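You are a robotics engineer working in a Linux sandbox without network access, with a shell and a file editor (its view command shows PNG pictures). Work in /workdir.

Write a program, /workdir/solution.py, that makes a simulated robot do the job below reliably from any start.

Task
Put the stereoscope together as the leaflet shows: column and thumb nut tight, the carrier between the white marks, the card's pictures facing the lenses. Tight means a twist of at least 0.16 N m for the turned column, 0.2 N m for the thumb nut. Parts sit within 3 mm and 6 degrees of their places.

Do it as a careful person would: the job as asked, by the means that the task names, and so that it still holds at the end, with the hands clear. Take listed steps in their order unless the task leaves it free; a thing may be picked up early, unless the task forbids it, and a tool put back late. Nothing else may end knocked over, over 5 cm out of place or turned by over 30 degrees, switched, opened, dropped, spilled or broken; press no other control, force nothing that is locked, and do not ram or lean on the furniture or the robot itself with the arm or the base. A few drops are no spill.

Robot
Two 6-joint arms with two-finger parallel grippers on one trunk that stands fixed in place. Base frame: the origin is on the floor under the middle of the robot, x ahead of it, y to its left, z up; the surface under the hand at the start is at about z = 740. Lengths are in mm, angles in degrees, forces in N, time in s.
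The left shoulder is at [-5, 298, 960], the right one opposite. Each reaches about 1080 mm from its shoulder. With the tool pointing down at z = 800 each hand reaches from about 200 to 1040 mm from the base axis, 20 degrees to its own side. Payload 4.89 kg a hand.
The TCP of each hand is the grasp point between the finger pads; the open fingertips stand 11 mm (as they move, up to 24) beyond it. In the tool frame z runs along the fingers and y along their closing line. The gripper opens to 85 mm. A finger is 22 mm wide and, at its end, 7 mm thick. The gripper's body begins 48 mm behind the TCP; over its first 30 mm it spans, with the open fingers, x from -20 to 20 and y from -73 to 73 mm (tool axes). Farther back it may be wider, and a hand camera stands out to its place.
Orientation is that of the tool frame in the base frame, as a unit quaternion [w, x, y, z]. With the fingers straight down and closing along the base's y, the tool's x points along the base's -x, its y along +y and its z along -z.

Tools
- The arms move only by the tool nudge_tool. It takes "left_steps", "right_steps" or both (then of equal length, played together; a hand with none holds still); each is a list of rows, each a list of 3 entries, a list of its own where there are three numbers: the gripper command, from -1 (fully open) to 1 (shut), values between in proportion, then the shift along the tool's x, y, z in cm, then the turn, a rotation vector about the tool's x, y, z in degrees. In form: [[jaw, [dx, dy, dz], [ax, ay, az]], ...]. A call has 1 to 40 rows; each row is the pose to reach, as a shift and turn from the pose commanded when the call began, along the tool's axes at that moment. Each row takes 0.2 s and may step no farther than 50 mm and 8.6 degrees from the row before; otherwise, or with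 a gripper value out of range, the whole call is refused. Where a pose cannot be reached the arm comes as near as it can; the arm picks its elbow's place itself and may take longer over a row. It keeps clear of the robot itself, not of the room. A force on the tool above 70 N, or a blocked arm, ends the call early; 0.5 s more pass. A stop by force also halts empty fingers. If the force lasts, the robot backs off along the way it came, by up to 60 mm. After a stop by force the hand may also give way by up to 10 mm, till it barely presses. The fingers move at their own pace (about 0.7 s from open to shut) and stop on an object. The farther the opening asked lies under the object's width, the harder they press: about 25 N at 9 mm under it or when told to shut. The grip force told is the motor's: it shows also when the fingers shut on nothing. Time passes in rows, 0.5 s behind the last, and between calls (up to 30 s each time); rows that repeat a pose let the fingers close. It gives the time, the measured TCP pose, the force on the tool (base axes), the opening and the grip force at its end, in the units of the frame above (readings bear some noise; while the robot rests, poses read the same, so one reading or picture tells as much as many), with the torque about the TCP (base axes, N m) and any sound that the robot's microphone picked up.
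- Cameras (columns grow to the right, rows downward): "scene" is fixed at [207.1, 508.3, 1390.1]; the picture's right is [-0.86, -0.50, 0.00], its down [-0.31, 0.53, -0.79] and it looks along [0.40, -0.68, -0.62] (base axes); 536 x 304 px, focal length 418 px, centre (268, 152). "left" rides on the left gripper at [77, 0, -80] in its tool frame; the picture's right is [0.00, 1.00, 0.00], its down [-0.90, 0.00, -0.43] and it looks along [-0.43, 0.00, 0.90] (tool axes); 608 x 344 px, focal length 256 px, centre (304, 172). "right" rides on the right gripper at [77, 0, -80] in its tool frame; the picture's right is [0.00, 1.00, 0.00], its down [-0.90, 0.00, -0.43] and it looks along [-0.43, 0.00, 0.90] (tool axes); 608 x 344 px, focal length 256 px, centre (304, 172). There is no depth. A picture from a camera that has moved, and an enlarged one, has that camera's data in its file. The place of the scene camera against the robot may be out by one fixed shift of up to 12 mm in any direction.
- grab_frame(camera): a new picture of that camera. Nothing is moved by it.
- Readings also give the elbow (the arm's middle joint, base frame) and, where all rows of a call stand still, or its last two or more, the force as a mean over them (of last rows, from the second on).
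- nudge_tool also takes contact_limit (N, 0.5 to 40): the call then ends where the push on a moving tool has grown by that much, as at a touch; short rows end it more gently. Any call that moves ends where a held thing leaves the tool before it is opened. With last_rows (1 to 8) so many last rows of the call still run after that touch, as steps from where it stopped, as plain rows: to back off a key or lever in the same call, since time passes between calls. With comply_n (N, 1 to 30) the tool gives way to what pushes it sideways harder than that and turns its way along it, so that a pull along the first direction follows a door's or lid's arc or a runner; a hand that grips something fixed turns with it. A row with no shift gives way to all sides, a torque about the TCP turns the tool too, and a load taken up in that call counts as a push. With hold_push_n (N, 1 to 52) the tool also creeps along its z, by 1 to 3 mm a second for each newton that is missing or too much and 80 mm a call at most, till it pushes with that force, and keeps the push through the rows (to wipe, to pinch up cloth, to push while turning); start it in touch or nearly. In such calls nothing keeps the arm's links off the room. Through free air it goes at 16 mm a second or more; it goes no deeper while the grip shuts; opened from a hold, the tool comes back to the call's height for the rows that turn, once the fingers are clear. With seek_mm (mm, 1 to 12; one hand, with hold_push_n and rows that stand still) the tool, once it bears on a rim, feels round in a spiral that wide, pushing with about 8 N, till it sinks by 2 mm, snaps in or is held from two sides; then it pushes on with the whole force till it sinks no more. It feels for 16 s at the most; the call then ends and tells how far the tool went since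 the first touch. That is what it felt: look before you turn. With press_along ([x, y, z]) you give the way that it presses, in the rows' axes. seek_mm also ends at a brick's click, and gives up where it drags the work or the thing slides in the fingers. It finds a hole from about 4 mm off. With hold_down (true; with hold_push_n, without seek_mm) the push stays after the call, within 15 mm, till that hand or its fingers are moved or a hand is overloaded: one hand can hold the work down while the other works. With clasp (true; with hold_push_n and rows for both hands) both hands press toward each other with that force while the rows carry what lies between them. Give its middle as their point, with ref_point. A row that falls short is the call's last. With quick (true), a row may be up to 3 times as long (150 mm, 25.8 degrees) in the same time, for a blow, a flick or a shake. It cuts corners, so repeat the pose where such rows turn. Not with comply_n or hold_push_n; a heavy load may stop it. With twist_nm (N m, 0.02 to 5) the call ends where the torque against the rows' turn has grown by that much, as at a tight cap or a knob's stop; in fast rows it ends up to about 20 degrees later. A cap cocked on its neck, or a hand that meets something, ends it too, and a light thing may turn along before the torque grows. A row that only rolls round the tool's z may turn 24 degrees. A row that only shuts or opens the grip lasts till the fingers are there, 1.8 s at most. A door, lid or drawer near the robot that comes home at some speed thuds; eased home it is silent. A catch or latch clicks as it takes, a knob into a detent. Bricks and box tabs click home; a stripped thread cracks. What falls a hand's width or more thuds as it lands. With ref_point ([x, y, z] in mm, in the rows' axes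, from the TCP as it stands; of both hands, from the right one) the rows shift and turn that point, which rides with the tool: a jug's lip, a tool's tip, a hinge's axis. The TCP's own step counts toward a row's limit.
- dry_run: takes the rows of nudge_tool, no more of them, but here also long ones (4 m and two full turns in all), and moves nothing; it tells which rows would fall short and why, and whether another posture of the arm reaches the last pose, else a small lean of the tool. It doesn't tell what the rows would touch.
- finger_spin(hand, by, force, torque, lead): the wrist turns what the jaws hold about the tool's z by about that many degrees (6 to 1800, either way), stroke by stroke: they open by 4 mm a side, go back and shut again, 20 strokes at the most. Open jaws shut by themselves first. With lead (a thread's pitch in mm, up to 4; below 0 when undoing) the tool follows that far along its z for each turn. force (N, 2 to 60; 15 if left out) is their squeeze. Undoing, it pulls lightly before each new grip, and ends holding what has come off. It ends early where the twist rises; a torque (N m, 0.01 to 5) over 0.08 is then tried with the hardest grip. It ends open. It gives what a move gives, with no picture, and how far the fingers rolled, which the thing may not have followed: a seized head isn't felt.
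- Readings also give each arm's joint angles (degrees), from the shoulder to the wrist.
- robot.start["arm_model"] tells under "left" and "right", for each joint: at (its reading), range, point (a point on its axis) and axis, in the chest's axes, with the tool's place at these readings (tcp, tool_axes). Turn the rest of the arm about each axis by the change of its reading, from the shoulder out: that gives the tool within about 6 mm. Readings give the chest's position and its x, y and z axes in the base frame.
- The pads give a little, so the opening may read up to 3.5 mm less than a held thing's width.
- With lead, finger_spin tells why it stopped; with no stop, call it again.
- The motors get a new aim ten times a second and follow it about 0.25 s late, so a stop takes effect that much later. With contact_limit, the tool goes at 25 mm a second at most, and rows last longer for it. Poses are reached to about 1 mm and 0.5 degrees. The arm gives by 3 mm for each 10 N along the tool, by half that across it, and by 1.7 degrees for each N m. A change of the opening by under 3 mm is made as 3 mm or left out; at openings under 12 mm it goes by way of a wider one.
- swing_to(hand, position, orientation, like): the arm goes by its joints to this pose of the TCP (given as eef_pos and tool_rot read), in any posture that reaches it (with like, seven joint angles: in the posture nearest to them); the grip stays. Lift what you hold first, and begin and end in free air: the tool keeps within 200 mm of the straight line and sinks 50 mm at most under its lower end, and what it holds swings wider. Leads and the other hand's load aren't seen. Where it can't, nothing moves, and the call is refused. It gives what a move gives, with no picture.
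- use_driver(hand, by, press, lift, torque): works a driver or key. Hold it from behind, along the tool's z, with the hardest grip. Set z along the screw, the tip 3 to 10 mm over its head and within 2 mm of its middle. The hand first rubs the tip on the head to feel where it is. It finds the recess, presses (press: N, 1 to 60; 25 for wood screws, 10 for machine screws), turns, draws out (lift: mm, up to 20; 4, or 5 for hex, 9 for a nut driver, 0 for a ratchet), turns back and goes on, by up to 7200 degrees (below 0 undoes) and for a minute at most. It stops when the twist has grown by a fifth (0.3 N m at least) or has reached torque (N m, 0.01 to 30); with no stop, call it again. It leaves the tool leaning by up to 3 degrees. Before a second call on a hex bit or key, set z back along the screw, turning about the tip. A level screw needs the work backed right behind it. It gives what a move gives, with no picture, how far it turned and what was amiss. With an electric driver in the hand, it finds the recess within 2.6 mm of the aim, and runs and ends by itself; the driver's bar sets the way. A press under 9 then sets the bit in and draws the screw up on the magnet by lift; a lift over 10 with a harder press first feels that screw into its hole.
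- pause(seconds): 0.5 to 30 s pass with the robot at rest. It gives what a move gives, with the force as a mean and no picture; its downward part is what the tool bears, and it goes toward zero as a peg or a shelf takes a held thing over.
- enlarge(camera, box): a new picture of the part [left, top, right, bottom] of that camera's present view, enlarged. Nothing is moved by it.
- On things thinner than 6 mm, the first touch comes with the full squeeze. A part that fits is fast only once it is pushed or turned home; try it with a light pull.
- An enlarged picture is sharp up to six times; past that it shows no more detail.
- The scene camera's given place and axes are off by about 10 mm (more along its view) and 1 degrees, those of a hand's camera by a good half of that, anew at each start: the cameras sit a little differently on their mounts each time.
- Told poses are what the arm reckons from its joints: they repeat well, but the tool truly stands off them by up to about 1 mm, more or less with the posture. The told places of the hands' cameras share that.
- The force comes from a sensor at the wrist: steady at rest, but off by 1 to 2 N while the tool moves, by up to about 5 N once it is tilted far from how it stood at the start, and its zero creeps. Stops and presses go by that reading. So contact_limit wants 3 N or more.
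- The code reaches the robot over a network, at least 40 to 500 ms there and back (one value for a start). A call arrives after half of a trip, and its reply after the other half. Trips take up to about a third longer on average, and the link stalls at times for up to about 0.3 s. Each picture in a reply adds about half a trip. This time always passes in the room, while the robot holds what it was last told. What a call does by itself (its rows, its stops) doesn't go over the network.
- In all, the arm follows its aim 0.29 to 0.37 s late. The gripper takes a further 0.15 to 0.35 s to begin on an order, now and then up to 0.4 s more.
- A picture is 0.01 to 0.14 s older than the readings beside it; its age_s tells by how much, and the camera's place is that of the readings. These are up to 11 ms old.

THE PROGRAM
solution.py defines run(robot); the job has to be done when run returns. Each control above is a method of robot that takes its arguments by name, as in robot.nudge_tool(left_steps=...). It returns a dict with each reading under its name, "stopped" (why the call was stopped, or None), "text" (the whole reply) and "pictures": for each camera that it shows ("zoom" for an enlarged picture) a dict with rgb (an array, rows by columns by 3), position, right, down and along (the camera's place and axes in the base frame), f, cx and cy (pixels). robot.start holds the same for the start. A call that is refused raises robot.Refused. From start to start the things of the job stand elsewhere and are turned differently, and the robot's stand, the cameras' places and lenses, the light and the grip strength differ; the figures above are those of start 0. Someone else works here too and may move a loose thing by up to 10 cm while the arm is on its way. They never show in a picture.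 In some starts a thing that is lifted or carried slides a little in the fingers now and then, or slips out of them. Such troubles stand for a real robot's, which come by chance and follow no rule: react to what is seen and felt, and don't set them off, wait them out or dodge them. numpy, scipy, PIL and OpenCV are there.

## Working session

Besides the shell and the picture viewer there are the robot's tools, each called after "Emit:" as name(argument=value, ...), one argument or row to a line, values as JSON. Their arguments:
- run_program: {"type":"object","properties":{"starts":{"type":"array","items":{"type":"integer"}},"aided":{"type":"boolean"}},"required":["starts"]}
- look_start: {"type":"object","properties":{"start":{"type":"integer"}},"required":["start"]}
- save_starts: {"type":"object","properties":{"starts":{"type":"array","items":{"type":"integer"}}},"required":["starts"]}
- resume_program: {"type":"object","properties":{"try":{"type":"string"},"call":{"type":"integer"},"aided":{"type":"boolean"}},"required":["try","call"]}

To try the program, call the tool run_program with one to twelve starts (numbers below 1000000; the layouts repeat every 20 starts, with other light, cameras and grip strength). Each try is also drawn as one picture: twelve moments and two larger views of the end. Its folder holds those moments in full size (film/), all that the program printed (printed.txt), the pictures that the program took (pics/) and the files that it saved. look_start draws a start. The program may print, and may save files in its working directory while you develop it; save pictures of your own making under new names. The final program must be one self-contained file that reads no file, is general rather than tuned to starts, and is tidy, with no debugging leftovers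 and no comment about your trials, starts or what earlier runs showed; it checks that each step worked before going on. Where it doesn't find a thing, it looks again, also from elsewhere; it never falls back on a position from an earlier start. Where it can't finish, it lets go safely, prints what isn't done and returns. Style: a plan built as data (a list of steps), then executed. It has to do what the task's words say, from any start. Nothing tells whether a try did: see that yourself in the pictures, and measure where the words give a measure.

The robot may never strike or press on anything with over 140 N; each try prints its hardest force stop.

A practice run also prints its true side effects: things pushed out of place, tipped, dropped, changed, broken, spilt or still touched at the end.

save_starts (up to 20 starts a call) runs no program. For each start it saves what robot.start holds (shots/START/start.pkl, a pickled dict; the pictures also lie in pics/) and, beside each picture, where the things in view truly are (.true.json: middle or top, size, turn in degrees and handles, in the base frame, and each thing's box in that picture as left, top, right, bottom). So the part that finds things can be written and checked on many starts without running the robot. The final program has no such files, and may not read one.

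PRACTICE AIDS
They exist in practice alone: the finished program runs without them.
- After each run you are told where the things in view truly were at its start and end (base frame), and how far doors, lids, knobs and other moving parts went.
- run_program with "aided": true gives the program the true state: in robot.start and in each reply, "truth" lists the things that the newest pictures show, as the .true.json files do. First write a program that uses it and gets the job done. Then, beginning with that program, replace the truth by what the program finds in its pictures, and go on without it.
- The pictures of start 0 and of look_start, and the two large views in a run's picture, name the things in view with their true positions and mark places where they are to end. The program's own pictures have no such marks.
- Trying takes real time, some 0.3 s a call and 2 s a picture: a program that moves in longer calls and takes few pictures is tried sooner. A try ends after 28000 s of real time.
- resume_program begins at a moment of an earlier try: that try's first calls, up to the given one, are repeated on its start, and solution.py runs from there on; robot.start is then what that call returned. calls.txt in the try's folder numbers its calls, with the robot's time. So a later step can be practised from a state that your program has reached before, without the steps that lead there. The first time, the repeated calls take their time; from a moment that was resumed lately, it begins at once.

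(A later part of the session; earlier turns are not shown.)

```bash
cd /workdir; cat dev/src/50_bench.py
```

```text
# ----------------------------------------------------------------------------------------------------------------
# Looking, moving, taking and setting down
# ----------------------------------------------------------------------------------------------------------------

GRIPPED = (1.5, 0.4, 1.5, 0.8, 1.5, 0.8)
UNMOVED = (0.15, 0.4, 0.15, 0.8, 0.15, 0.8)
SLID = (0.15, 0.4, 8, 0.8, 4, 0.8)


def sights(body, near=None, radius=45.0):
    """Points just off a body's upper skin: all over it, or round a place."""
    shape = body.shape
    points, normals = apply(body.pose, shape.skin + shape.skin_normals), shape.skin_normals @ body.pose[2, :3]
    keep = (normals > -0.5) & (near is None or norm(points[:, :2] - near[:2], axis=1) < radius)
    return points[keep][::1 + keep.sum() // 120]


def confirm(body, views, spread, reach=6.0):
    """Fits a body to close views, of which the newest must show it too; it is an error if it is not there."""
    before = body.pose
    if locate(body, views, spread, reach) < 0.4 or edge_share(body, views[-1:]) < 0.27:
        body.pose = before
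        raise Trouble(f'the {body.kind} is not where it was')


class Bench:
    """The two arms at the table."""

    def __init__(self, robot):
        self.link = Link(robot)
        self.right, self.left = Arm(self.link, 'right'), Arm(self.link, 'left')
        self.room = Room([self.right, self.left])
        self.bodies = self.room.bodies

    def go(self, arm, goals, **options):
        """Takes the tool to the first of the goals to which there is a free way."""
        for goal in goals:
            if max(gap(arm.pose, goal)) < 1.5:
                return
            route = self.room.route(arm, goal)
            if route:
                arm.move(route + [goal], quick=arm.load is None, **options)
                if gap(arm.pose, goal)[0] > 6:
                    raise Trouble(f'the {arm.side} arm fell short')
                return
        raise Trouble(f'there is no free way for the {arm.side} arm')

    def park(self, arm):
        if gap(arm.pose, PARKED[arm.side])[0] > 20:
            self.go(arm, [PARKED[arm.side]])

    def travel(self, arm, goals):
        """Moves one arm, with the other one parked."""
        self.park(self.room.other(arm))
        self.go(arm, goals)

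    def picture(self, arm, points=None, margin=8.0):
        """A view of the points, or a whole one, from where the hand is."""
        if points is not None:
            points = np.vstack([points + (a * margin, b * margin, 0) for a in SIDES for b in SIDES])
        if arm.load:
            arm.load.body.pose = arm.pose @ arm.load.grip
        return arm.picture([replace(b) if arm.load and b is arm.load.body else b for b in self.bodies.values()], points)

    def look_round(self, arm, points, count, earlier=(), margin=12.0):
        """Views of the points from that many sides, other than those of the earlier tool poses."""
        views = []
        for _ in range(count):
            poses = self.room.viewpoints(arm, points, list(earlier) + [view.tool for view in views])
            self.travel(arm, itertools.islice(poses, 8))
            views.append(self.picture(arm, points, margin))
        return views

    def calibrate(self, arm):
        """Finds how a camera sits, from the finger pads at two openings, before another background if need be."""
        for bearing in (0, 40, -40):
            self.travel(arm, [shift(450, PARKED[arm.side][1, 3] / 2, 1100) @ turn(z=bearing) @ DOWN])
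            pads, fits = [], []
            for opening in (70, 30):
                arm.set_fingers(opening)
                body = Body(pad_shape(arm.opening), np.eye(4))
                view = arm.picture([], apply(arm.pose, [c + (0, s * 12, s * 8) for c in body.shape.corners for s in SIDES]))
                pads.append(Guess(body, [view.without(view.screens[-1]).from_tool()], (0.02, 0.05, 0.05, 0.02, 0.02, 0.02)))
            for start in itertools.product((0, -6, 6, -12, 12), (0, -6, 6), (0, -11, 11)):
                arm.mount.pose = shift(*start)
                fits.append((min(fit(pads, (7, 4, 2.5, 1.5, 0.8), arm.mount)), arm.mount.pose))
            arm.mount.pose = max(fits, key=lambda f: f[0])[1]
            if min(fit(pads, (3, 2, 1, 0.7), arm.mount)) > 0.55:
                arm.pads = pads
                return
        raise Trouble(f'the {arm.side} camera does not show the finger pads clearly')

    @staticmethod
    def fit_in_hand(arm, view, start, spread, reach=0.0):
        """The share of the held part's outline that a view shows near a pose in the hand, and the pose it has there.

        A slide shows in the edges that run across the picture; the hood and the card have too few of those.
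        """
        part = replace(arm.load.body, pose=start)
        guess = Guess(part, [view.from_tool((1, 1) if part.kind in ('hood', 'card') else (0.1, 3))], spread, arm.pinch)
        if reach:
            guess.search(reach, 5, (2, 4))
        return fit([guess], (2.0, 1.2, 0.8))[0], part.pose

    def check_grip(self, arm, near):
        """Looks at the held part near a pose of it, and follows it if it has slid."""
        load = arm.load
        self.travel(arm, itertools.islice(self.room.showing_places(arm, near @ inv(load.grip)), 4))
        view = self.picture(arm, sights(replace(load.body, pose=arm.pose @ load.grip)))
        if not arm.holds():
            raise Trouble(f'the {load.body.kind} has slipped out of the fingers')
        del view.screens[:-1]
        self.follow_slide(arm, view)

    def follow_slide(self, arm, view):
        """Finds how far the held part has slid down or swung. The card is seen edge on, where this does not show."""
        load = arm.load
        share, seen = self.fit_in_hand(arm, view, load.seen, SLID)
        for drop, swing in itertools.product((0, 18), (0, 8, -8, 16, -16, 24, -24)):
            start = arm.pinch @ shift(z=drop) @ turn(y=swing) @ inv(arm.pinch) @ load.seen
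            other = self.fit_in_hand(arm, view, start, SLID, 10)
            share, seen = other if other[0] > share + 0.04 else (share, seen)
            if share > 0.9 * load.share:
                break
        if share < 0.55 * load.share:
            raise Trouble(f'the {load.body.kind} does not show in the fingers as it should')
        moved = load.body.kind != 'card' and max(gap(seen, load.seen)) > 1.3
        if moved and share > self.fit_in_hand(arm, view, load.seen, UNMOVED)[0] + 0.12:
            load.grip, load.seen = seen @ inv(load.seen) @ load.grip, seen

    def take(self, part, grasp, views, spread):
        """Closes the fingers on a part; it is looked at again over it and when the fingers stand round it."""
        arm, hold, part.pose = grasp.arm, grasp.hold, grasp.start
        self.room.tried[arm, hold, grasp.lean] += 1
        self.travel(arm, [straightened(part.kind, part.pose) @ grasp.tool @ shift(z=-Room.HOVER)])
        arm.set_fingers(hold.approach)
        views = views + [self.picture(arm, sights(part))]
        confirm(part, views, spread, 4)
        goal = straightened(part.kind, part.pose) @ grasp.tool
        near = goal @ shift(z=-hold.reach - 10)
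        if arm.play(between(arm.pose, near, 8) + between(near, goal, 2.5) + [goal], contact_limit=5)['stopped']:
            if gap(arm.pose, goal)[0] > 3:
                raise Trouble(f'the fingers met something on their way round the {part.kind}')
            goal = raised(goal, max(0.0, arm.pose[2, 3] - goal[2, 3]) + 1.2)
        arm.settle(goal)
        views.append(self.picture(arm, sights(part)))
        confirm(part, views, spread, 2)
        part.pose, free = straightened(part.kind, part.pose), arm.weigh()
        arm.set_fingers(0)
        if not max(0.9, hold.width - 5) < arm.opening < hold.width + 4:
            raise Trouble(f'the fingers did not close on the {part.kind}')
        view = self.picture(arm, sights(part))
        miss = to_vector(inv(part.pose @ grasp.tool) @ view.tool) * (1, 0, 1, 0, 1, 0)
        arm.load = Load(part, hold, part.pose, free, inv(grasp.tool @ from_vector(miss)))
        arm.load.share, seen = self.fit_in_hand(arm, view.without(part), arm.load.grip, GRIPPED)
        arm.load.seen = seen if max(gap(seen, arm.load.grip)) < 3 else arm.load.grip

    @staticmethod
    def lift(arm, height):
        arm.move(between(arm.pose, raised(arm.pose, height), 8) + [raised(arm.pose, height)])

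    def lift_off(self, arm, height):
        """Lifts the part that was just gripped; if anything hangs on it, both go back down."""
        start, kind = arm.pose, arm.load.body.kind
        self.lift(arm, height)
        if arm.weigh() - arm.load.free > (2.3 if kind in SLOTS else 4.0):
            arm.play(between(arm.pose, start, 2), contact_limit=6)
            self.release(arm, arm.load.hold.approach)
            raise Trouble(f'something hangs on the {kind}')

    @staticmethod
    def lower(arm, seat, depth):
        """Lowers the held part by depth onto its seat, until it touches; returns how far above the seat it is."""
        top = depth + 5
        start = raised(seat, top) @ inv(arm.load.grip)
        over = raised(start, max(0.0, arm.height_over(seat) - top))
        if not arm.play(between(arm.pose, over, 4, 2) + between(over, start, 3) + [start], contact_limit=5)['stopped']:
            arm.settle(start, arm.load.grip)
            middle = np.linspace(depth - 5, 4, int(max(0, np.ceil((depth - 9) / 2.3))))
            heights = np.minimum.accumulate(np.r_[np.arange(top - 1, depth - 4.5, -1), middle, np.arange(3, -6, -1)])
            arm.play([raised(start, height - top) for height in heights], contact_limit=3.5)
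        return arm.height_over(seat)

    def insert(self, arm, seat, depth, slack, offsets):
        """Tries the held part at offsets from its seat, across and along the closing line; tells whether it went in."""
        axes, highest = unit(arm.pose[:3, :2].T * (1, 1, 0)), 0.0
        for offset in offsets:
            height = self.lower(arm, shift(*offset @ axes) @ seat, depth)
            if height < max(slack, highest - 0.8 * depth):
                return True
            highest = max(highest, height)
            self.lift(arm, depth + 5)
        return False

    def feel(self, arm, seat, depth, slack):
        """Feels round for the way onto a stud; tells whether the held part went on."""
        self.lower(arm, seat, depth)
        arm.play([arm.pose] * 2, hold_push_n=6, seek_mm=3, press_along=(-UP @ arm.pose[:3, :3]).tolist())
        if arm.height_over(seat) < slack:
            return True
        self.lift(arm, depth + 5)
        return False

    @staticmethod
    def release(arm, opening):
        """Opens the fingers and draws them back."""
        if arm.load:
            arm.load.body.pose, arm.load = arm.pose @ arm.load.grip, None
        arm.set_fingers(opening)
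        away = arm.pose @ shift(z=-Room.HOVER)
        arm.move(between(arm.pose, away, 15) + [away])

    def set_down(self, arm, pose):
        """Stands the held part at a pose on the table or in a slot of the holder."""
        self.check_grip(arm, raised(pose, 30))
        self.go(arm, [raised(pose, 40) @ inv(arm.load.grip)], contact_limit=6)
        if arm.load.body.kind == 'card':
            self.insert(arm, pose, 10, 7, [(0, 0.7 * k) for k in (0, 1, -1, 2, -2, 3, -3, 4, -4, 0)])
        else:
            self.lower(arm, pose, 5)
        self.release(arm, arm.load.hold.approach)

    def slide(self, arm, touch, goal):
        """Presses the fingertips on what lies under them at the pose touch, and slides it along to the goal."""
        arm.set_fingers(0)
        self.travel(arm, [raised(touch, 12) @ shift(z=-Room.HOVER)])
        arm.move(between(arm.pose, raised(touch, 12), 10), contact_limit=5)
        if not arm.play(between(arm.pose, raised(touch, -6), 1.5), contact_limit=3)['stopped']:
            raise Trouble('the fingertips met nothing to slide')
        arm.move(between(arm.pose, goal @ inv(touch) @ arm.pose, 6, 3), hold_push_n=4,
                 press_along=(-UP @ arm.pose[:3, :3]).tolist())
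        self.lift(arm, 15)

    def let_go(self, arm):
        """Frees a hand after a mishap. What it still holds goes back onto the table, by touch alone if need be."""
        if arm.load and arm.holds():
            place = origin = arm.load.origin
            if floor_under(arm.load.body.kind, origin)[2, 3] > TABLE + 3:
                place = min(self.room.stands(arm.load.body), key=lambda pose: gap(pose, origin)[1], default=origin)
            with contextlib.suppress(Trouble):
                self.lift(arm, max(5.0, min(70.0, TABLE + 230 - (arm.pose @ arm.load.grip)[2, 3])))
                return self.set_down(arm, place)
        if arm.load and arm.holds():
            with contextlib.suppress(Trouble):
                self.travel(arm, [raised(place, 60) @ inv(arm.load.grip)])
            floor = raised(arm.pose, TABLE - 3 - placed(arm.pose, arm.cargo)[:, 2].min())
            arm.play(between(arm.pose, floor, 4), contact_limit=4)
            return self.release(arm, arm.load.hold.approach)
        if arm.load:
            arm.load.body.pose, arm.load = levelled(arm.pose @ arm.load.grip, TABLE), None
        if self.room.clearance(placed(arm.pose, hand_balls(round(arm.opening))), self.room.others()) < 20:
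            self.release(arm, arm.opening + 12 if arm.aim < 1 < arm.opening else arm.aim)

    def screw(self, arm, seat, twist, rolls):
        """Turns the held part clockwise, stroke by stroke, until it takes the twist and a margin.

        The margin is cut each time that the fingers slip round the part first.
        """
        part, hold, height = arm.load.body, arm.load.hold, arm.height_over(seat)
        part.pose, arm.load = levelled(arm.pose @ arm.load.grip, seat[2, 3]), None
        low = (part.pose @ hold.tool(0, 1))[:3, 3]
        centre, zero = apply(inv(arm.pose), np.r_[low[:2], arm.pose[2, 3]]), arm.twist
        margins, most = [0.07, 0.06, 0.04, 0.02], 0.0

        def stroke(by, pace, **options):
            count = int(np.ceil(by / pace))
            rows = [(0, 0, 0, 0, 0, by * i / count) for i in range(1, count + 1)]
            return arm.send(rows, ref_point=centre.tolist(), **options)['stopped']

        for _ in range(5 + int((max(height, 0) + 3) / PITCH * 360 / (rolls[1] - rolls[0] - 25))):
            start = arm.roll(arm.pose)
            snug = most > 0.12 or stroke(max(5.0, rolls[1] - 25 - start), 23.5 if height > 2.2 else 12,
                                         hold_push_n=6, twist_nm=0.14) or arm.twist - zero > 0.1
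            for _ in range(min(20, int((rolls[1] - arm.roll(arm.pose)) / 3))) if snug else ():
                stroke(3, 3)
                most = max(most, arm.twist - zero)
                if most >= twist + margins[0]:
                    return
            margins = margins[1:] if most > 0.12 else margins
            if not margins:
                break
            height = max(0.0, height - (arm.roll(arm.pose) - start) / 360 * PITCH)
            arm.aim, by = hold.width + 9, rolls[0] - arm.roll(arm.pose)
            count, rise = int(np.ceil(abs(by) / 23.5)), (inv(arm.commanded) @ arm.pose)[2, 3]
            arm.send([np.zeros(6)] + [(0, 0, rise, 0, 0, by * i / count) for i in range(count + 1)])
            zero, centre = arm.twist, np.zeros(3)
            arm.move([arm.rolled(low + UP * height, -UP, arm.roll(arm.pose))] * 2, opening=0)
            if arm.opening < hold.width - 5:
                raise Trouble(f'the {part.kind} has come off its thread')
        raise Trouble(f'the {part.kind} does not get tight')
```

```bash
cd /workdir; cat dev/src/60_job.py
```

```text
# ----------------------------------------------------------------------------------------------------------------
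# The job
# ----------------------------------------------------------------------------------------------------------------

# Rounds of places (x, y, bearing) from which the table is looked over; the later ones are for what is still missing.
LOOKOUTS = [[(450, -150, 0), (450, -350, 0), (700, -320, 0), (790, -280, -20), (720, -250, -90), (720, -20, 60),
             (620, 150, -80), (450, 60, 0)],
            [(420, -60, -100), (400, -280, 100), (560, -380, -50), (600, -200, 120), (800, -120, 0), (700, 100, 20)]]
LARGEST_FIRST = ['foot', 'holder', 'leaflet', 'rail', 'hood', 'nut', 'column', 'carrier', 'board', 'fin', 'card',
                 'lens 1', 'lens 2']
# Rounds of offsets at which a part is tried on its seat; its grip and its base are looked at before each round.
TRIALS = [[(0, 0)], [(0, 0), (0.9, 0), (-0.9, 0), (0, 0.7), (0, -0.7)], [(0, 0), (1.8, 0), (-1.8, 0), (0, 1.4), (0, -1.4)],
          [(1, 1), (-1, -1), (1, -1), (-1, 1), (0, 0)]]
ATTEMPTS = 10


class Job(Bench):
    """Carries out the plan, and keeps track of the steps that are done."""

    def __init__(self, robot):
        super().__init__(robot)
        self.done, self.bearing, self.surveyed, self.handled = [], 0.0, False, None

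    @property
    def pending(self):
        return next((step for step in PLAN if step not in self.done), None)

    def seat(self, step):
        return seat_of(step, self.bodies, self.bearing)

    def survey(self):
        """Finds everything that is not yet fitted, and the foot with what is."""
        if not self.right.pads:
            wall = Scan([self.right.first_view]).wall()
            self.room.wall = wall + 10 if wall else min(-500.0, self.right.pose[1, 3] - 90)
            self.calibrate(self.right)
        fitted = [name for name in STEPS if STEPS[name] in self.done or self.is_up(STEPS[name])]
        missing = sorted((name for name in LARGEST_FIRST if name not in fitted), key=lambda name: name == self.handled)
        views = []
        for lookouts in LOOKOUTS:
            self.right.set_fingers(0)
            for x, y, bearing in lookouts:
                self.travel(self.right, [shift(x - back, y + back, 1100) @ turn(z=bearing) @ DOWN for back in (0, 60, 120)])
                views.append(self.picture(self.right))
            scan = Scan(views)
            self.room.wall = scan.wall() or self.room.wall
            for name in list(missing):
                if self.find(name, views, scan, fitted, missing):
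                    missing.remove(name)
            if not self.room.fences:
                guesses = [Guess(body, views, standing(body)) for body in self.bodies.values() if body.kind != 'leaflet']
                fit(self.right.pads + guesses, (3, 2, 1.2), self.right.mount)
            if not missing:
                break
        if 'leaflet' in self.bodies and not self.room.fences:
            self.room.fence_in()
        if not set(missing) <= self.bodies.keys():
            raise Trouble('not found: ' + ', '.join(missing))
        if self.handled in missing and apart(self.bodies[self.handled].pose, self.seat(STEPS[self.handled])) < 60:
            self.bodies[self.handled].pose = self.seat(STEPS[self.handled])
        self.surveyed = True

    def find(self, name, views, scan, fitted, missing):
        """Searches the views for one thing, and notes where it is; tells whether it was found."""
        kind, earlier = name.split()[0], self.bodies.get(name)
        known = [body for other, body in self.bodies.items() if other not in missing]

        def allowed(body, penetrable=None):
            points = body.balls()
            solid = [other for other in known if kind != 'foot' and other.kind != penetrable] + self.room.fences
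            return (points[:, 1].min() > self.room.wall - 10 and points[:, 0].max() < 1200
                    and (kind != 'leaflet' or points[:, 0].min() > 700)
                    and not any(overlap(body, other) for other in solid))

        for view in views:
            view.screens[:-1] = known
        poses = ([earlier.pose] if earlier else []) + self.room.slots(kind, known)
        poses += [self.seat(STEPS[name])] if name == self.handled else []
        expected = [Body(SHAPES[kind], pose, kind) for pose in poses]
        find = unmoved = best_find([body for body in expected if allowed(body, 'holder')], views, 0.1)
        if not find.sure:
            groups = [candidates([scan.places(kind, rest)], views, allowed)
                      for rest in range(kind == 'card', len(rests(kind)))]
            find = max(find, best_find(itertools.chain(*groups), views), key=lambda f: f.rank)
        if earlier and kind in HOLDS and not (unmoved.likely and apart(find.body.pose, unmoved.body.pose) < 5):
            find = self.find_fallen(earlier, find, views, known, allowed)
        if not find.likely:
            return False
        body = self.bodies[name] = replace(find.body, pose=straightened(kind, find.body.pose))
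        if name == 'foot' and earlier and apart(body.pose, earlier.pose) > 3:
            self.move_along(fitted, shift(*(body.pose - earlier.pose)[:2, 3]))
        if name == 'foot' and 'rail' in fitted:
            self.follow_rail(views)
        return True

    def find_fallen(self, part, find, views, known, allowed):
        """Looks closely where a part was last, or now seems to be: it may lie on or against other things."""
        middle, kind = (find.body if find.sure else part).middle, part.kind
        if find.sure and all(body.clearance(find.body.balls()) > 15 for body in known):
            return find
        close = []
        with contextlib.suppress(Trouble):
            close = self.look_round(self.right, circle(part.shape.radius + 20, TABLE + 30, *middle[:2]), 4, margin=60)
        for view in close:
            view.screens[:-1] = known
        views = close + sorted(views, key=lambda view: norm(view.pixels(middle) - view.centre))[:4]
        props = [body for body in self.bodies.values() if body is not part]
        tops = [body.pose[2, 3] + top for body in known if (top := dict(holder=16, rail=12).get(body.kind))]
        scans = [Scan(views, middle[:2] - 170, middle[:2] + 170, floor) for floor in [TABLE] + tops]
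        streams = [scan.places(kind, posture) for scan in scans for posture in range(len(postures(kind)))]

        def borne(body):
            points = body.balls()
            rests_on_table = points[:, 2].min() < TABLE + 2 and not is_askew(kind, body.pose)
            return (rests_on_table or min(prop.clearance(points) for prop in props) < 6) and allowed(body)

        bodies = itertools.chain([find.body] if find.body else [], candidates(streams, views, borne, 10))
        return best_find(bodies, views, eager=False)

    def move_along(self, names, change):
        for name in names:
            self.bodies[name].pose = change @ self.bodies[name].pose

    def follow_rail(self, views):
        """Finds which way the rail points on the column, and turns what stands on it along."""
        rail, axis = self.bodies['rail'], self.bodies['column'].pose
        scan = Scan(views, axis[:2, 3] - 200, axis[:2, 3] + 200, seat_height('rail'))
        near = itertools.islice((body for _, body in scan.places('rail') if apart(body.pose, axis) < 35), 3)
        bearings = [heading(body.pose[:3, 0]) + side for body in near for side in (0, 180)] + [heading(rail.pose[:3, 0])]
        trials = [replace(rail, pose=seat_of(STEPS['rail'], self.bodies, bearing)) for bearing in bearings]
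        views = [view.without(rail) for view in views]
        share, best = max(((locate(trial, views, MOUNTED, 5), trial) for trial in trials), key=lambda r: r[0])
        if share < 0.4:
            raise Trouble('the rail does not show on the column')
        pose = levelled(best.pose, seat_height('rail'))
        self.move_along([step.part for step in PLAN[3:] if step in self.done], pose @ inv(rail.pose))
        rail.pose, self.bearing = pose, heading(pose[:3, 0])

    def choose_bearing(self):
        """The way the rail is to point so that every part can be put on with the least trouble."""

        def cost(bearing):
            bodies, total = {name: replace(body) for name, body in self.bodies.items()}, 0.0
            for step in PLAN[1:]:
                part, seat = bodies[step.part], seat_of(step, bodies, bearing)
                others = [body for body in bodies.values() if body is not part] + self.room.fences
                fixed = [bodies[name] for name in ('leaflet', 'holder', 'card') if bodies[name] is not part]
                grasp = self.room.grasp(part, [seat], step.rise, others)
                detour = grasp or self.room.grasp(part, [seat], step.rise, others, start=seat)
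                total += grasp.cost if grasp else detour.cost + 4 if detour else 50
                total += max(0.0, 38 - self.room.clearance(part.balls(seat), fixed)) / 4
                way_up = np.vstack([part.balls(raised(part.pose, height)) for height in (60, 100, 140)])
                aloft = [body for body in others if body.pose[2, 3] > TABLE + 90]
                total += 3 * (self.room.clearance(way_up, aloft) < 20)
                if grasp and aloft:
                    hand = placed(grasp.start @ grasp.tool, hand_balls(grasp.hold.approach))
                    total += max(0.0, 20 - min(body.clearance(hand) for body in aloft)) / 10
                if step.part == 'nut':
                    bodies['rail'].pose = bodies['rail'].pose @ turn(z=-8)
                part.pose = seat
            return total

        costs = np.array([cost(bearing) for bearing in range(0, 360, 20)])
        return 20.0 * np.argmin(costs + 0.3 * np.minimum(np.roll(costs, 1) + np.roll(costs, -1), 60))

    def is_up(self, step):
        """Whether the step's part was last seen at its place, well seated or not."""
        if not {step.part, step.base} <= self.bodies.keys() or (step.base in STEPS and STEPS[step.base] not in self.done):
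            return False
        pose = self.bodies[step.part].pose
        return apart(pose, self.bodies[step.base].pose @ shift(*step.seat)) < 25 and pose[2, 3] > seat_height(step.part) - 8

    def own_seat(self, step):
        """The seat of a part that is up; what can turn about the column's axis keeps its heading."""
        return seat_of(step, self.bodies, heading(self.bodies[step.part].pose[:3, 0]))

    def fits(self, step, slack=2.4):
        distance, twist = gap(self.own_seat(step), self.bodies[step.part].pose)
        return distance < slack and twist < 4.5

    def observe(self, step, views):
        """Finds how a part that is up sits, with more views if these leave doubt; tells whether it is there at all."""
        part = self.bodies[step.part]
        for more in (0, 2):
            added = self.look_round(self.right, sights(part), more, [view.tool for view in views[-2:]])
            views = views + added
            seen = [view.without(part) for view in added or views]
            find = examine(replace(part, pose=self.own_seat(step)), seen, MOUNTED, 2)
            other = examine(part, seen, FREE, 8)
            find = other if other.edges > find.edges + 0.08 else find
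            pose = straightened(part.kind, find.body.pose)
            seat = seat_of(step, self.bodies, heading(pose[:3, 0]))
            pose = min((pose @ t for t in likenesses(part.kind)), key=lambda likeness: gap(likeness, seat)[1])
            if find.likely and (more or max(gap(pose, seat)) < 2):
                part.pose = pose
                return True
        return False

    def measure(self, name, views, reach=6.0):
        """Fits a part that is in its place to close views."""
        body = self.bodies[name]
        confirm(body, views, STANDING if name == 'foot' else MOUNTED, reach)
        body.pose = levelled(body.pose, seat_height(name))

    def look_at_base(self, step):
        """Measures the part on which the step's part is to sit; returns the views."""
        base, spot = self.bodies[step.base], self.seat(step)[:3, 3]
        first = step.base == 'foot'
        views = self.look_round(self.right, sights(base, spot, 50 if step.base == 'rail' else 110), 3 if first else 2)
        self.measure(step.base, views)
        if first:
            fit(self.right.pads + [Guess(base, views, STANDING)], (1.5, 1, 0.7), self.right.mount)
            self.measure(step.base, views, 2)
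        return views

    def look_at_part(self, part, grasp, spread):
        """Measures a part before it is taken, from another side than the hand will come; returns the views."""
        if not grasp.arm.pads:
            self.calibrate(grasp.arm)
        views = self.look_round(grasp.arm, sights(part), 1, [grasp.start @ grasp.tool])
        find = examine(part, views, spread, 8)
        if not find.likely:
            views += self.look_round(grasp.arm, sights(part), 1, [views[0].tool], margin=25)
            find = examine(part, views, spread, 16)
        if not find.likely:
            raise Trouble(f'the {part.kind} is not where it was')
        part.pose = find.body.pose
        return views

    def fetch(self, part, plan, spread):
        """Takes a part in the way that plan() gives, planning anew if it has moved; returns the grasp, if there is one."""
        for _ in range(3):
            grasp, before = plan(), part.pose
            if grasp is None:
                return None
            views = self.look_at_part(part, grasp, spread)
            if max(gap(before, part.pose)) < 3.5:
                self.take(part, replace(grasp, start=part.pose @ inv(before) @ grasp.start), views, spread)
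                return grasp
        raise Trouble(f'the {part.kind} is somewhere else at each look')

    def stages(self, step):
        """Poses to which the step's part can be brought now, and from which it takes the fewest moves to its seat."""
        part, others = self.bodies[step.part], self.room.others(self.bodies[step.part])
        places = [p for p in self.room.stands(part) if self.room.grasp(part, [self.seat(step)], step.rise, others, start=p)]
        if not places:
            raise Trouble(f'no way was found to bring the {part.kind} to its place')
        ground = self.room.open_ground(part)
        lying = [ground @ turn(z=yaw) @ rest for rest in rests(part.kind)[1:] for yaw in range(0, 360, 45)]
        for _ in range(2):
            if self.room.grasp(part, places, 30, others, fitting=False):
                break
            places = [p for p in lying if self.room.grasp(part, places, 30, others, fitting=False, start=p)]
        return places

    def restage(self, step):
        """Moves a part that lies badly, or out of the right arm's reach, toward where it can be taken for fitting."""
        part, places = self.bodies[step.part], self.stages(step)

        def plan():
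            return self.room.grasp(part, places, 30, self.room.others(part), fitting=False)

        if plan() is None:
            self.free(part)
        elif grasp := self.fetch(part, plan, standing(part)):
            self.lift_off(grasp.arm, 30)
            self.set_down(grasp.arm, grasp.end)
            part.pose = grasp.end

    def free(self, part):
        """Slides a part that no hand can get round into the open."""
        arm, touch, way = self.room.drag(part)
        self.slide(arm, touch, shift(*way) @ touch)
        part.pose, self.surveyed = shift(*way) @ part.pose, False

    def put_in(self, step, end, views):
        """Carries the held part over its seat, looks at both, and lowers it until it is in."""
        arm, part, base = self.right, self.right.load.body, self.bodies[step.base]
        relative = inv(base.pose) @ end
        witness = 'foot' if step.base == 'column' else step.base
        for trial, offsets in enumerate(TRIALS):
            waiting = base.pose @ shift(step.berth, 0, step.rise) @ relative
            self.check_grip(arm, waiting)
            if step.twist and angle(arm.load.grip[:3, 2], -UP) > 2.5:
                raise Trouble(f'the {part.kind} has tilted in the fingers')
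            self.go(arm, [waiting @ inv(arm.load.grip)], contact_limit=6)
            views = views + [self.picture(arm, sights(self.bodies[witness], end[:3, 3], 65))]
            try:
                self.measure(witness, views, 2)
            except Trouble:
                views = self.look_at_base(step)
                continue
            seat = levelled(base.pose @ relative, end[2, 3])
            if self.room.room_at(arm, seat @ inv(arm.load.grip), arm.opening, self.room.others()) < 0:
                raise Trouble(f'the {part.kind} has slid too far in the fingers')
            if self.insert(arm, seat, step.depth, step.slack, offsets):
                return
            if witness == 'foot' and trial > 1 and self.feel(arm, seat, step.depth, step.slack):
                return
        raise Trouble(f'the {part.kind} does not go in')

    def perform(self, step):
        """One step of the plan, or a move that prepares it; tells whether the step is done."""
        arm, part, up, self.handled = self.right, self.bodies[step.part], self.is_up(step), step.part
        if step.part == 'rail' and not up:
            self.bearing = self.choose_bearing()

        def plan():
            return self.room.grasp(part, [self.seat(step)], step.rise, self.room.others(part))

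        views = self.look_at_base(step) if up or plan() else []
        if up and not self.observe(step, views):
            part.pose, self.handled = levelled(part.pose, TABLE), None
            raise Trouble(f'the {part.kind} is not on the {step.base}')
        seated = up and (self.fits(step, step.slack) if step.twist else self.fits(step))
        if seated and not step.twist:
            return True
        grasp = views and self.fetch(part, plan, FREE if up else standing(part))
        if not grasp:
            self.restage(step)
            return False
        end, rolls = grasp.end, None
        if step.twist:
            position = (end @ grasp.tool)[:3, 3]
            rolls = self.room.rolls(arm, position, grasp.hold.width + 9, self.room.others())
            end = arm.rolled(position, -UP, rolls[0]) @ inv(grasp.tool)
        if not seated:
            self.lift_off(arm, step.rise)
            self.put_in(step, end, views)
        if step.twist:
            self.screw(arm, end, step.twist, rolls)
        self.release(arm, grasp.hold.approach)
        self.check(step)
        return True

    def check(self, step):
        """Looks whether the part that was just let go sits as it should."""
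        part = self.bodies[step.part]
        if not self.observe(step, [self.picture(self.right, sights(part))]):
            raise Trouble(f'the {part.kind} does not show on the {step.base}')
        if not self.fits(step):
            raise Trouble(f'the {part.kind} does not sit well')
        if step.part == 'nut':
            self.follow_rail(self.look_round(self.right, sights(self.bodies['rail']), 2, margin=50))

    def inspect(self):
        """Looks the whole stereoscope over, and takes back the steps whose parts do not sit as they should."""
        views = []
        for names, count in ((('hood', 'board', 'fin', 'nut'), 2), (('carrier', 'card'), 2), (('card',), 1)):
            views += self.look_round(self.right, np.vstack([sights(self.bodies[name]) for name in names]), count)
        self.measure('rail', views)
        self.done = PLAN[:3] + [step for step in PLAN[3:] if self.observe(step, views) and self.fits(step)]

    def work(self):
        """Goes through the plan, then inspects the result; after a mishap it finds everything anew and goes on."""
        attempts = collections.Counter()
        while True:
            step = self.pending
            attempts[step] += 1
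            if attempts[step] > ATTEMPTS:
                return
            try:
                if not self.surveyed:
                    self.free_hands()
                    self.survey()
                if step is None:
                    self.inspect()
                    if len(self.done) == len(PLAN):
                        return
                elif self.perform(step):
                    self.done.append(step)
                    self.room.tried.clear()
            except Trouble as trouble:
                print(f'{step.part if step else "inspection"}: {trouble}')
                self.surveyed = False

    def free_hands(self):
        for arm in self.room.arms:
            with contextlib.suppress(Trouble):
                self.let_go(arm)

    def finish(self):
        """Clears the hands away and tells how far the job got."""
        self.free_hands()
        for arm in self.room.arms:
            with contextlib.suppress(Trouble):
                self.park(arm)
        left = [step.part for step in PLAN if step not in self.done]
        print('Not done: ' + ', '.join(left) if left else 'The stereoscope is put together.')


def run(robot):
    job = Job(robot)
    try:
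        job.work()
    finally:
        job.finish()
```

```bash
cd /workdir; cat dev/harness.py; cat dev/mk.py; cat dev/ed.py; cat dev/t7.py; cat dev/st.py; cat dev/e11.py; cat dev/sum.sh; cat dev/fk.sh
```

```text
# ---- development harness ----
import pickle, time, os
from PIL import Image
np.set_printoptions(precision=2,suppress=True,linewidth=170)
_print=print; LOGF=open('log.txt','w')
def log(*a): _print(*a,file=LOGF,flush=True)
def print(*a): _print(*a); log('####',*a)
def overlay(view,bodies,label=''):
    im=(255*(view.rgb/255.)**0.7).astype(np.uint8)
    for b in bodies:
        t=Trace(view,b,1.0)
        if not t.count: continue
        m,tr=t.match(np.zeros(t.count),max(.5,1/t.scale))
        for p,w in zip(t.pixels,tr/t.weight):
            cv2.circle(im,tuple(int(round(v*16)) for v in p),12,(0,255,0) if w>.4 else (255,0,255),-1,cv2.LINE_AA,4)
    im=im[::-1,::-1].copy(); cv2.putText(im,label,(3,14),0,0.5,(255,255,0),1)
    return im
COUNT=[0,0]; QUIET=[0]
def _save(view,body,share):
    COUNT[0]+=1; Image.fromarray(overlay(view,[body],f'{COUNT[0]} c{COUNT[1]} {body.kind} {share:.2f}')).save(f'fit{COUNT[0]:03d}.jpg',quality=88); return f'#{COUNT[0]}'
TRUTH=[[]]
TNAME={'foot':'iron foot','rail':'slide rail','hood':'eye hood','board':'lens board','lens':'framed lens','fin':'dividing fin','carrier':'card carrier','card':'stereo card','column':'turned column','nut':'thumb nut','holder':'slotted holder','leaflet':'leaflet'}
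def _true(b):
    ts=[t for t in TRUTH[0] if t['name']==TNAME[b.kind]]
    return min(ts,key=lambda t:norm(b.middle-t['centre'])) if ts else None
def _at(b):
    t=_true(b); return f'at={b.pose[:3,3].round(1)} yaw={heading(b.pose[:3,0]):.1f} tilt={angle(b.pose[:3,2],UP):.1f}'+(f" ERR={(b.middle-t['centre']).round(1)} T{t['yaw']:.0f}/{t['tilt']}" if t else '')
def _inhand(arm):
    b=replace(arm.load.body,pose=arm.pose@arm.load.grip); t=_true(b)
    return f" TRUE-in-tool={apply(inv(arm.pose),t['centre']).round(1)} est={apply(arm.load.grip,b.shape.middle).round(1)} T{t['yaw']:.0f}/{t['tilt']} est{heading(b.pose[:3,0]):.0f}/{angle(b.pose[:3,2],UP):.0f}" if t else ''
_confirm=confirm
def confirm(body,views,spread,reach=6.0):
    old=body.pose
    try: _confirm(body,views,spread,reach)
    finally:
        a,b=edge_share(body,views),edge_share(body,views[-1:]); log(f'  confirm{_save(views[-1],body,b)} {body.kind} n={len(views)} {a:.2f} last={b:.2f} d={to_vector(inv(old)@body.pose).round(1)} {_at(body)}')
_examine=examine
def examine(body,views,*a,**k):
    f=_examine(body,views,*a,**k)
    log(f'  examine{_save(views[-1].without(body),f.body,f.edges) if len(views)<6 else ""} {body.kind} n={len(views)} e={f.edges:.2f} c={f.colours:.2f}{f" facing={facing(f.body,[v.without(body) for v in views]):.2f}" if body.kind=="card" else ""} d={to_vector(inv(body.pose)@f.body.pose).round(1)} {_at(f.body)}'); return f
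_cg=Bench.check_grip
def _check_grip(self,arm,near):
    old=arm.load.seen
    try: return _cg(self,arm,near)
    finally:
        v=LAST[0].from_tool(); v.screens=v.screens[-1:]; b=replace(arm.load.body,pose=arm.load.seen); sh=edge_share(b,[v])
        log(f'  grip{_save(v,b,sh)} {b.kind} share={sh:.2f}/{arm.load.share:.2f} change={to_vector(inv(old)@arm.load.seen).round(1)} seen-grip={to_vector(inv(arm.load.grip)@arm.load.seen).round(1)}'+_inhand(arm))
Bench.check_grip=_check_grip
def _wrap(cls,name,show):
    f=getattr(cls,name); static=isinstance(cls.__dict__[name],staticmethod)
    def g(*a,**k):
        t=time.process_time(); r=f(*a,**k); log(f'  {name}:',show(r,*a),f'cpu={time.process_time()-t:.1f}' if time.process_time()-t>2 else ''); return r
    setattr(cls,name,staticmethod(g) if static else g)
_wrap(Bench,'lower',lambda r,arm,seat,d:f'{r:.1f} {to_vector(inv(seat)@arm.pose@arm.load.grip).round(1)}')
_wrap(Bench,'feel',lambda r,s,arm,seat,*a:f'{r} {to_vector(inv(seat)@arm.pose@arm.load.grip).round(1)}')
_wrap(Bench,'take',lambda r,s,p,g,*a:f'{g.arm.side} {g.hold.point} reach {g.hold.reach} lean {angle(g.tool[:3,2],-UP):.0f} cost {g.cost:.2f} opening {g.arm.opening} share {g.arm.load.share:.2f}'+_inhand(g.arm))
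_wrap(Bench,'calibrate',lambda r,s,a:f'{a.side} {to_vector(a.mount.pose)} {[round(edge_share(g.body,g.views),2) for g in a.pads]}')
_wrap(Job,'survey',lambda r,s:f'wall {s.room.wall} mount {to_vector(s.right.mount.pose)}')
_wrap(Job,'find_fallen',lambda r,s,p,*a:f'{p.kind} e={r.edges:.2f} c={r.colours:.2f} '+(_at(r.body) if r.body else ''))
_wrap(Job,'choose_bearing',lambda r,s:r)
_wrap(Job,'follow_rail',lambda r,s,v:_at(s.bodies['rail']))
_wrap(Job,'fits',lambda r,s,st,*a:f'{st.part} {r} {to_vector(inv(s.own_seat(st))@s.bodies[st.part].pose).round(1)}')
_wrap(Room,'drag',lambda r,s,p:f'{r[0].side} at {r[1][:3,3].round()} z {r[1][:3,2]} way {r[2]}')
_wrap(Job,'stages',lambda r,*a:f'{len(r)} {[(round(heading(p[:3,1])),round(angle(p[:3,2],UP))) for p in r]}')
_wrap(Arm,'weigh',lambda r,*a:r)
_wrap(Room,'rolls',lambda r,*a:r)
_call=Link.call
def _logged(self,control,**k):
    r=_call(self,control,**k); COUNT[1]+=1; TRUTH[0]=r.get('truth') or TRUTH[0]
    if control not in('enlarge','grab_frame'):
        side='left' if 'left_steps' in k or k.get('hand')=='left' else 'right'
        opt={a:b for a,b in k.items() if not a.endswith('_steps') and a not in('ref_point','press_along')}
        extra=[l for l in r['text'].split('\n') if any(w in l.lower() for w in('sound','thud','click','crack','heard'))]
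        log(f"    call{COUNT[1]} t={r['time_s']} {side[0]} {'' if control=='nudge_tool' else control} {opt} pos={r[side+'_eef_pos']} F={r[side+'_wrist_force']} T={r[side+'_ft_torque'][2]} o={r[side+'_opening']} {(r['stopped'] or '')[:90]} {extra or ''}")
    return r
Link.call=_logged
_picture=Arm.picture
def _lpic(self,*a,**k):
    v=LAST[0]=_picture(self,*a,**k); TCPS[COUNT[1]]=(self.side,v.tool,self.opening,v.mount.pose,v.mount.table); pickle.dump(TCPS,open('tcps.pkl','wb')); return v
LAST=[None]; TCPS={}; Arm.picture=_lpic
def snapshot(b,label):
    st=dict(start=dict(arm_model=b.link.robot.start['arm_model']),bodies={k:(v.kind,v.pose) for k,v in b.bodies.items()},wall=b.room.wall,back=b.room.back,fences=[f.pose for f in b.room.fences],count=list(COUNT),done=[s.part for s in b.done],bearing=b.bearing,
        arms={a.side:dict(mount=a.mount.pose,table=a.mount.table,aim=a.aim,pads=bool(a.pads),load=a.load and dict(name=[k for k,v in b.bodies.items() if v is a.load.body][0],hold=HOLDS[a.load.body.kind].index(a.load.hold),rest=(a.load.origin,a.load.free,a.load.grip,a.load.seen,a.load.share))) for a in b.room.arms})
    pickle.dump(st,open(f'state_{COUNT[1]:03d}_{label.replace(" ","")}.pkl','wb'))
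_perform=Job.perform
def _lperform(self,step):
    log('=====',step.part,'t',self.link.readings['time_s'],'call',COUNT[1]); snapshot(self,step.part)
    try: return _perform(self,step)
    except Trouble: snapshot(self,'trouble'); raise
Job.perform=_lperform
_inspect=Job.inspect
def _linspect(self):
    log('===== inspect t',self.link.readings['time_s'],'call',COUNT[1]); snapshot(self,'inspect'); _inspect(self)
Job.inspect=_linspect
def restore(robot,blob):
    st=pickle.loads(blob); pic=dict(rgb=np.full((344,608,3),100,np.uint8),right=[0,1,0],down=[.9026,0,.4306],along=[.4306,0,-.9026],f=255.5,cx=304,cy=172)
    robot.start=dict(st['start'],**{k:v for k,v in robot.start.items() if k!='pictures'},pictures=dict(left=pic,right=pic))
    b=Job(robot); COUNT[:]=st['count']; b.room.wall,b.room.back,b.room.fences=st['wall'],st['back'],[Body(NEIGHBOURS,p) for p in st['fences']]
    b.bodies.update({k:Body(SHAPES[kind],pose,kind) for k,(kind,pose) in st['bodies'].items()}); b.done=[STEPS[k] for k in st['done']]; b.bearing=st['bearing']; b.surveyed=True
    for a in b.room.arms:
        s=st['arms'][a.side]; a.mount.pose,a.mount.table,a.aim=s['mount'],s['table'],s['aim']
        if s['pads']: a.pads=[Guess(Body(SHAPES['nut'],np.eye(4)),[],FREE)]
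        if s['load']: p=b.bodies[s['load']['name']]; a.load=Load(p,HOLDS[p.kind][s['load']['hold']],*s['load']['rest'])
    return b
# mk.py [-o out] [experiment.py ...] [state.pkl]  -> solution.py ; mk.py final
import sys,glob,pickle
a=sys.argv[1:]; out='/workdir/solution.py'
if a[:1]==['-o']: out=a[1]; a=a[2:]
s=''.join(open(f).read() for f in sorted(glob.glob('/workdir/dev/src/[0-9]*.py')))
if a!=['final']:
    s+=open('/workdir/dev/harness.py').read()
    for f in a: s+=open(f).read() if f.endswith('.py') else f'\nBLOB={open(f,"rb").read()!r}\n'
open(out,'w').write(s); compile(s,'s','exec')
def edit(p,*pairs):
    p=p if p.startswith('/') else '/workdir/dev/src/'+p; s=open(p).read()
    for a,b in zip(pairs[::2],pairs[1::2]):
        assert a in s,(p,a); s=s.replace(a,b,1)
    open(p,'w').write(s)
exec(open('/workdir/dev/tools.py').read())
import re
def runview(run,call):
    T=pickle.load(open(f'/workdir/runs/{run}/tcps.pkl','rb')); side,tool,op,mp,tab=T[call]; m=Mount(); m.pose,m.table=mp,tab
    f=sorted((f for f in glob.glob(f'/workdir/runs/{run}/pics/*.png') if '/000_' not in f),key=lambda f:int(f.rsplit('/',1)[1].split('_')[0]))[list(T).index(call)]
    v=View(loadpic(f[:-4]),tool[:3,3],m); v.screens=[Body(finger_shape(round(op)),v.tool)]; return v
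def flip(b): return replace(b,pose=b.pose@shift(*b.shape.middle)@turn(x=180)@shift(*-b.shape.middle))
if __name__=='__main__':
  for run in ('023_start41','024_start42','025_start42','027_start47','028_start41'):
    try:
        st=pickle.load(open(glob.glob(f'/workdir/runs/{run}/state_*_nut.pkl')[0],'rb')); c0=st['count'][1]
    except IndexError: continue
    T=pickle.load(open(f'/workdir/runs/{run}/tcps.pkl','rb')); b=Body(SHAPES['nut'],st['bodies']['nut'][1],'nut')
    for c in [c for c in T if c>c0][2:6]:
        v=runview(run,c); out=[]
        for q in (replace(b),flip(b)):
            e=locate(q,[v],STANDING,8); out.append((round(e,2),round(colour_share(q,[v]),2)))
        print(run,c,out)
  for s in SURVEYS[:10]:
    V,d=survey(s); b=truths(s).get('nut')
    if b: print(s,[round(locate(q,V,STANDING,5),2) for q in (replace(b),flip(b))])
# load a state for offline planning:  j=load(path)
import sys,glob,pickle,time,os
os.makedirs('/tmp/st',exist_ok=True); os.chdir('/tmp/st')
exec(compile(''.join(open(f).read() for f in sorted(glob.glob('/workdir/dev/src/[0-9]*.py')))+open('/workdir/dev/harness.py').read(),'src','exec'))
def load(p):
    class R: start=pickle.load(open('/workdir/shots/1/start.pkl','rb')); Refused=Exception
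    return restore(R,open(p,'rb').read())
def G(g): return None if g is None else f'{g.arm.side} {HOLDS_OF(g)} lean {g.lean} cost {g.cost:.2f} end={g.end[:3,3].round()} yaw {heading(g.end[:3,0]):.0f} tilt {angle(g.end[:3,2],UP):.0f}'
def HOLDS_OF(g): return (g.hold.point,g.hold.reach)

def truthof(kind): return [(t['centre'],t['yaw'],t['tilt']) for t in TRUTH[0] if t['name']==TNAME[kind]]
def dropat(b,name,where):
    part=b.bodies[name]; arm=b.right
    ground=b.room.open_ground(part)
    g=b.fetch(part,lambda:b.room.grasp(part,[ground@turn(z=a) for a in (0,60,120)],30,b.room.others(part)),standing(part))
    b.lift_off(arm,68); b.handled=name
    b.travel(arm,[raised(where@turn(z=a),h)@inv(arm.load.grip) for h in (0,40,80) for a in (0,180,90,-90)]); arm.set_fingers(arm.load.hold.approach); arm.weigh(); arm.set_fingers(0)
    b.free_hands(); snapshot(b,'dropped'+name)
    log('===== dropped',name,'over',where[:3,3],'call',COUNT[1]); b.survey()
    print('dropped',name,truthof(part.kind),_at(b.bodies[name]))
def run(robot):
    b=restore(robot,BLOB); B=b.bodies
    for name,where in DROPS:
        try: dropat(b,name,where(B))
        except Trouble as t: print('drop',name,t); b.free_hands(); b.survey()
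    try: b.work()
    finally: b.finish()
DROPS=[('lens 1',lambda B:B['holder'].pose@shift(-46,40,90)@turn(z=30)),
 ('lens 2',lambda B:B['rail'].pose@shift(0,-54,10)@turn(z=70)),
 ('fin',lambda B:B['rail'].pose@shift(55,9,60)@turn(z=40)),
 ('board',lambda B:B['carrier'].pose@shift(10,-30,90)@turn(z=60)),
 ('hood',lambda B:B['holder'].pose@shift(-62,-40,110)@turn(z=10))]
#!/bin/bash
# short digest of a run's log
grep -v "^    call" $1/log.txt | grep "lower\|feel\|fits.*False\|====\|####\|grip#\|stages\|drag\|bearing\|take:" | cut -c1-${W:-215} | sed 's/  */ /g; s/-0\. /0 /g; s/ 0\. / 0 /g'
#!/bin/bash
# fk.sh layouts...  (two at a time)
cp /tmp/sol.py /tmp/sol_$$.py
printf '%s\n' "$@" | xargs -P ${P:-2} -I{} sh -c "rm -rf /tmp/fake{}; OMP_NUM_THREADS=1 timeout 1500 python3 /workdir/dev/fake.py {} /tmp/sol_$$.py > /tmp/f{}.txt 2>&1"
for n in "$@"; do tail -n 12 /tmp/f$n.txt; done
```

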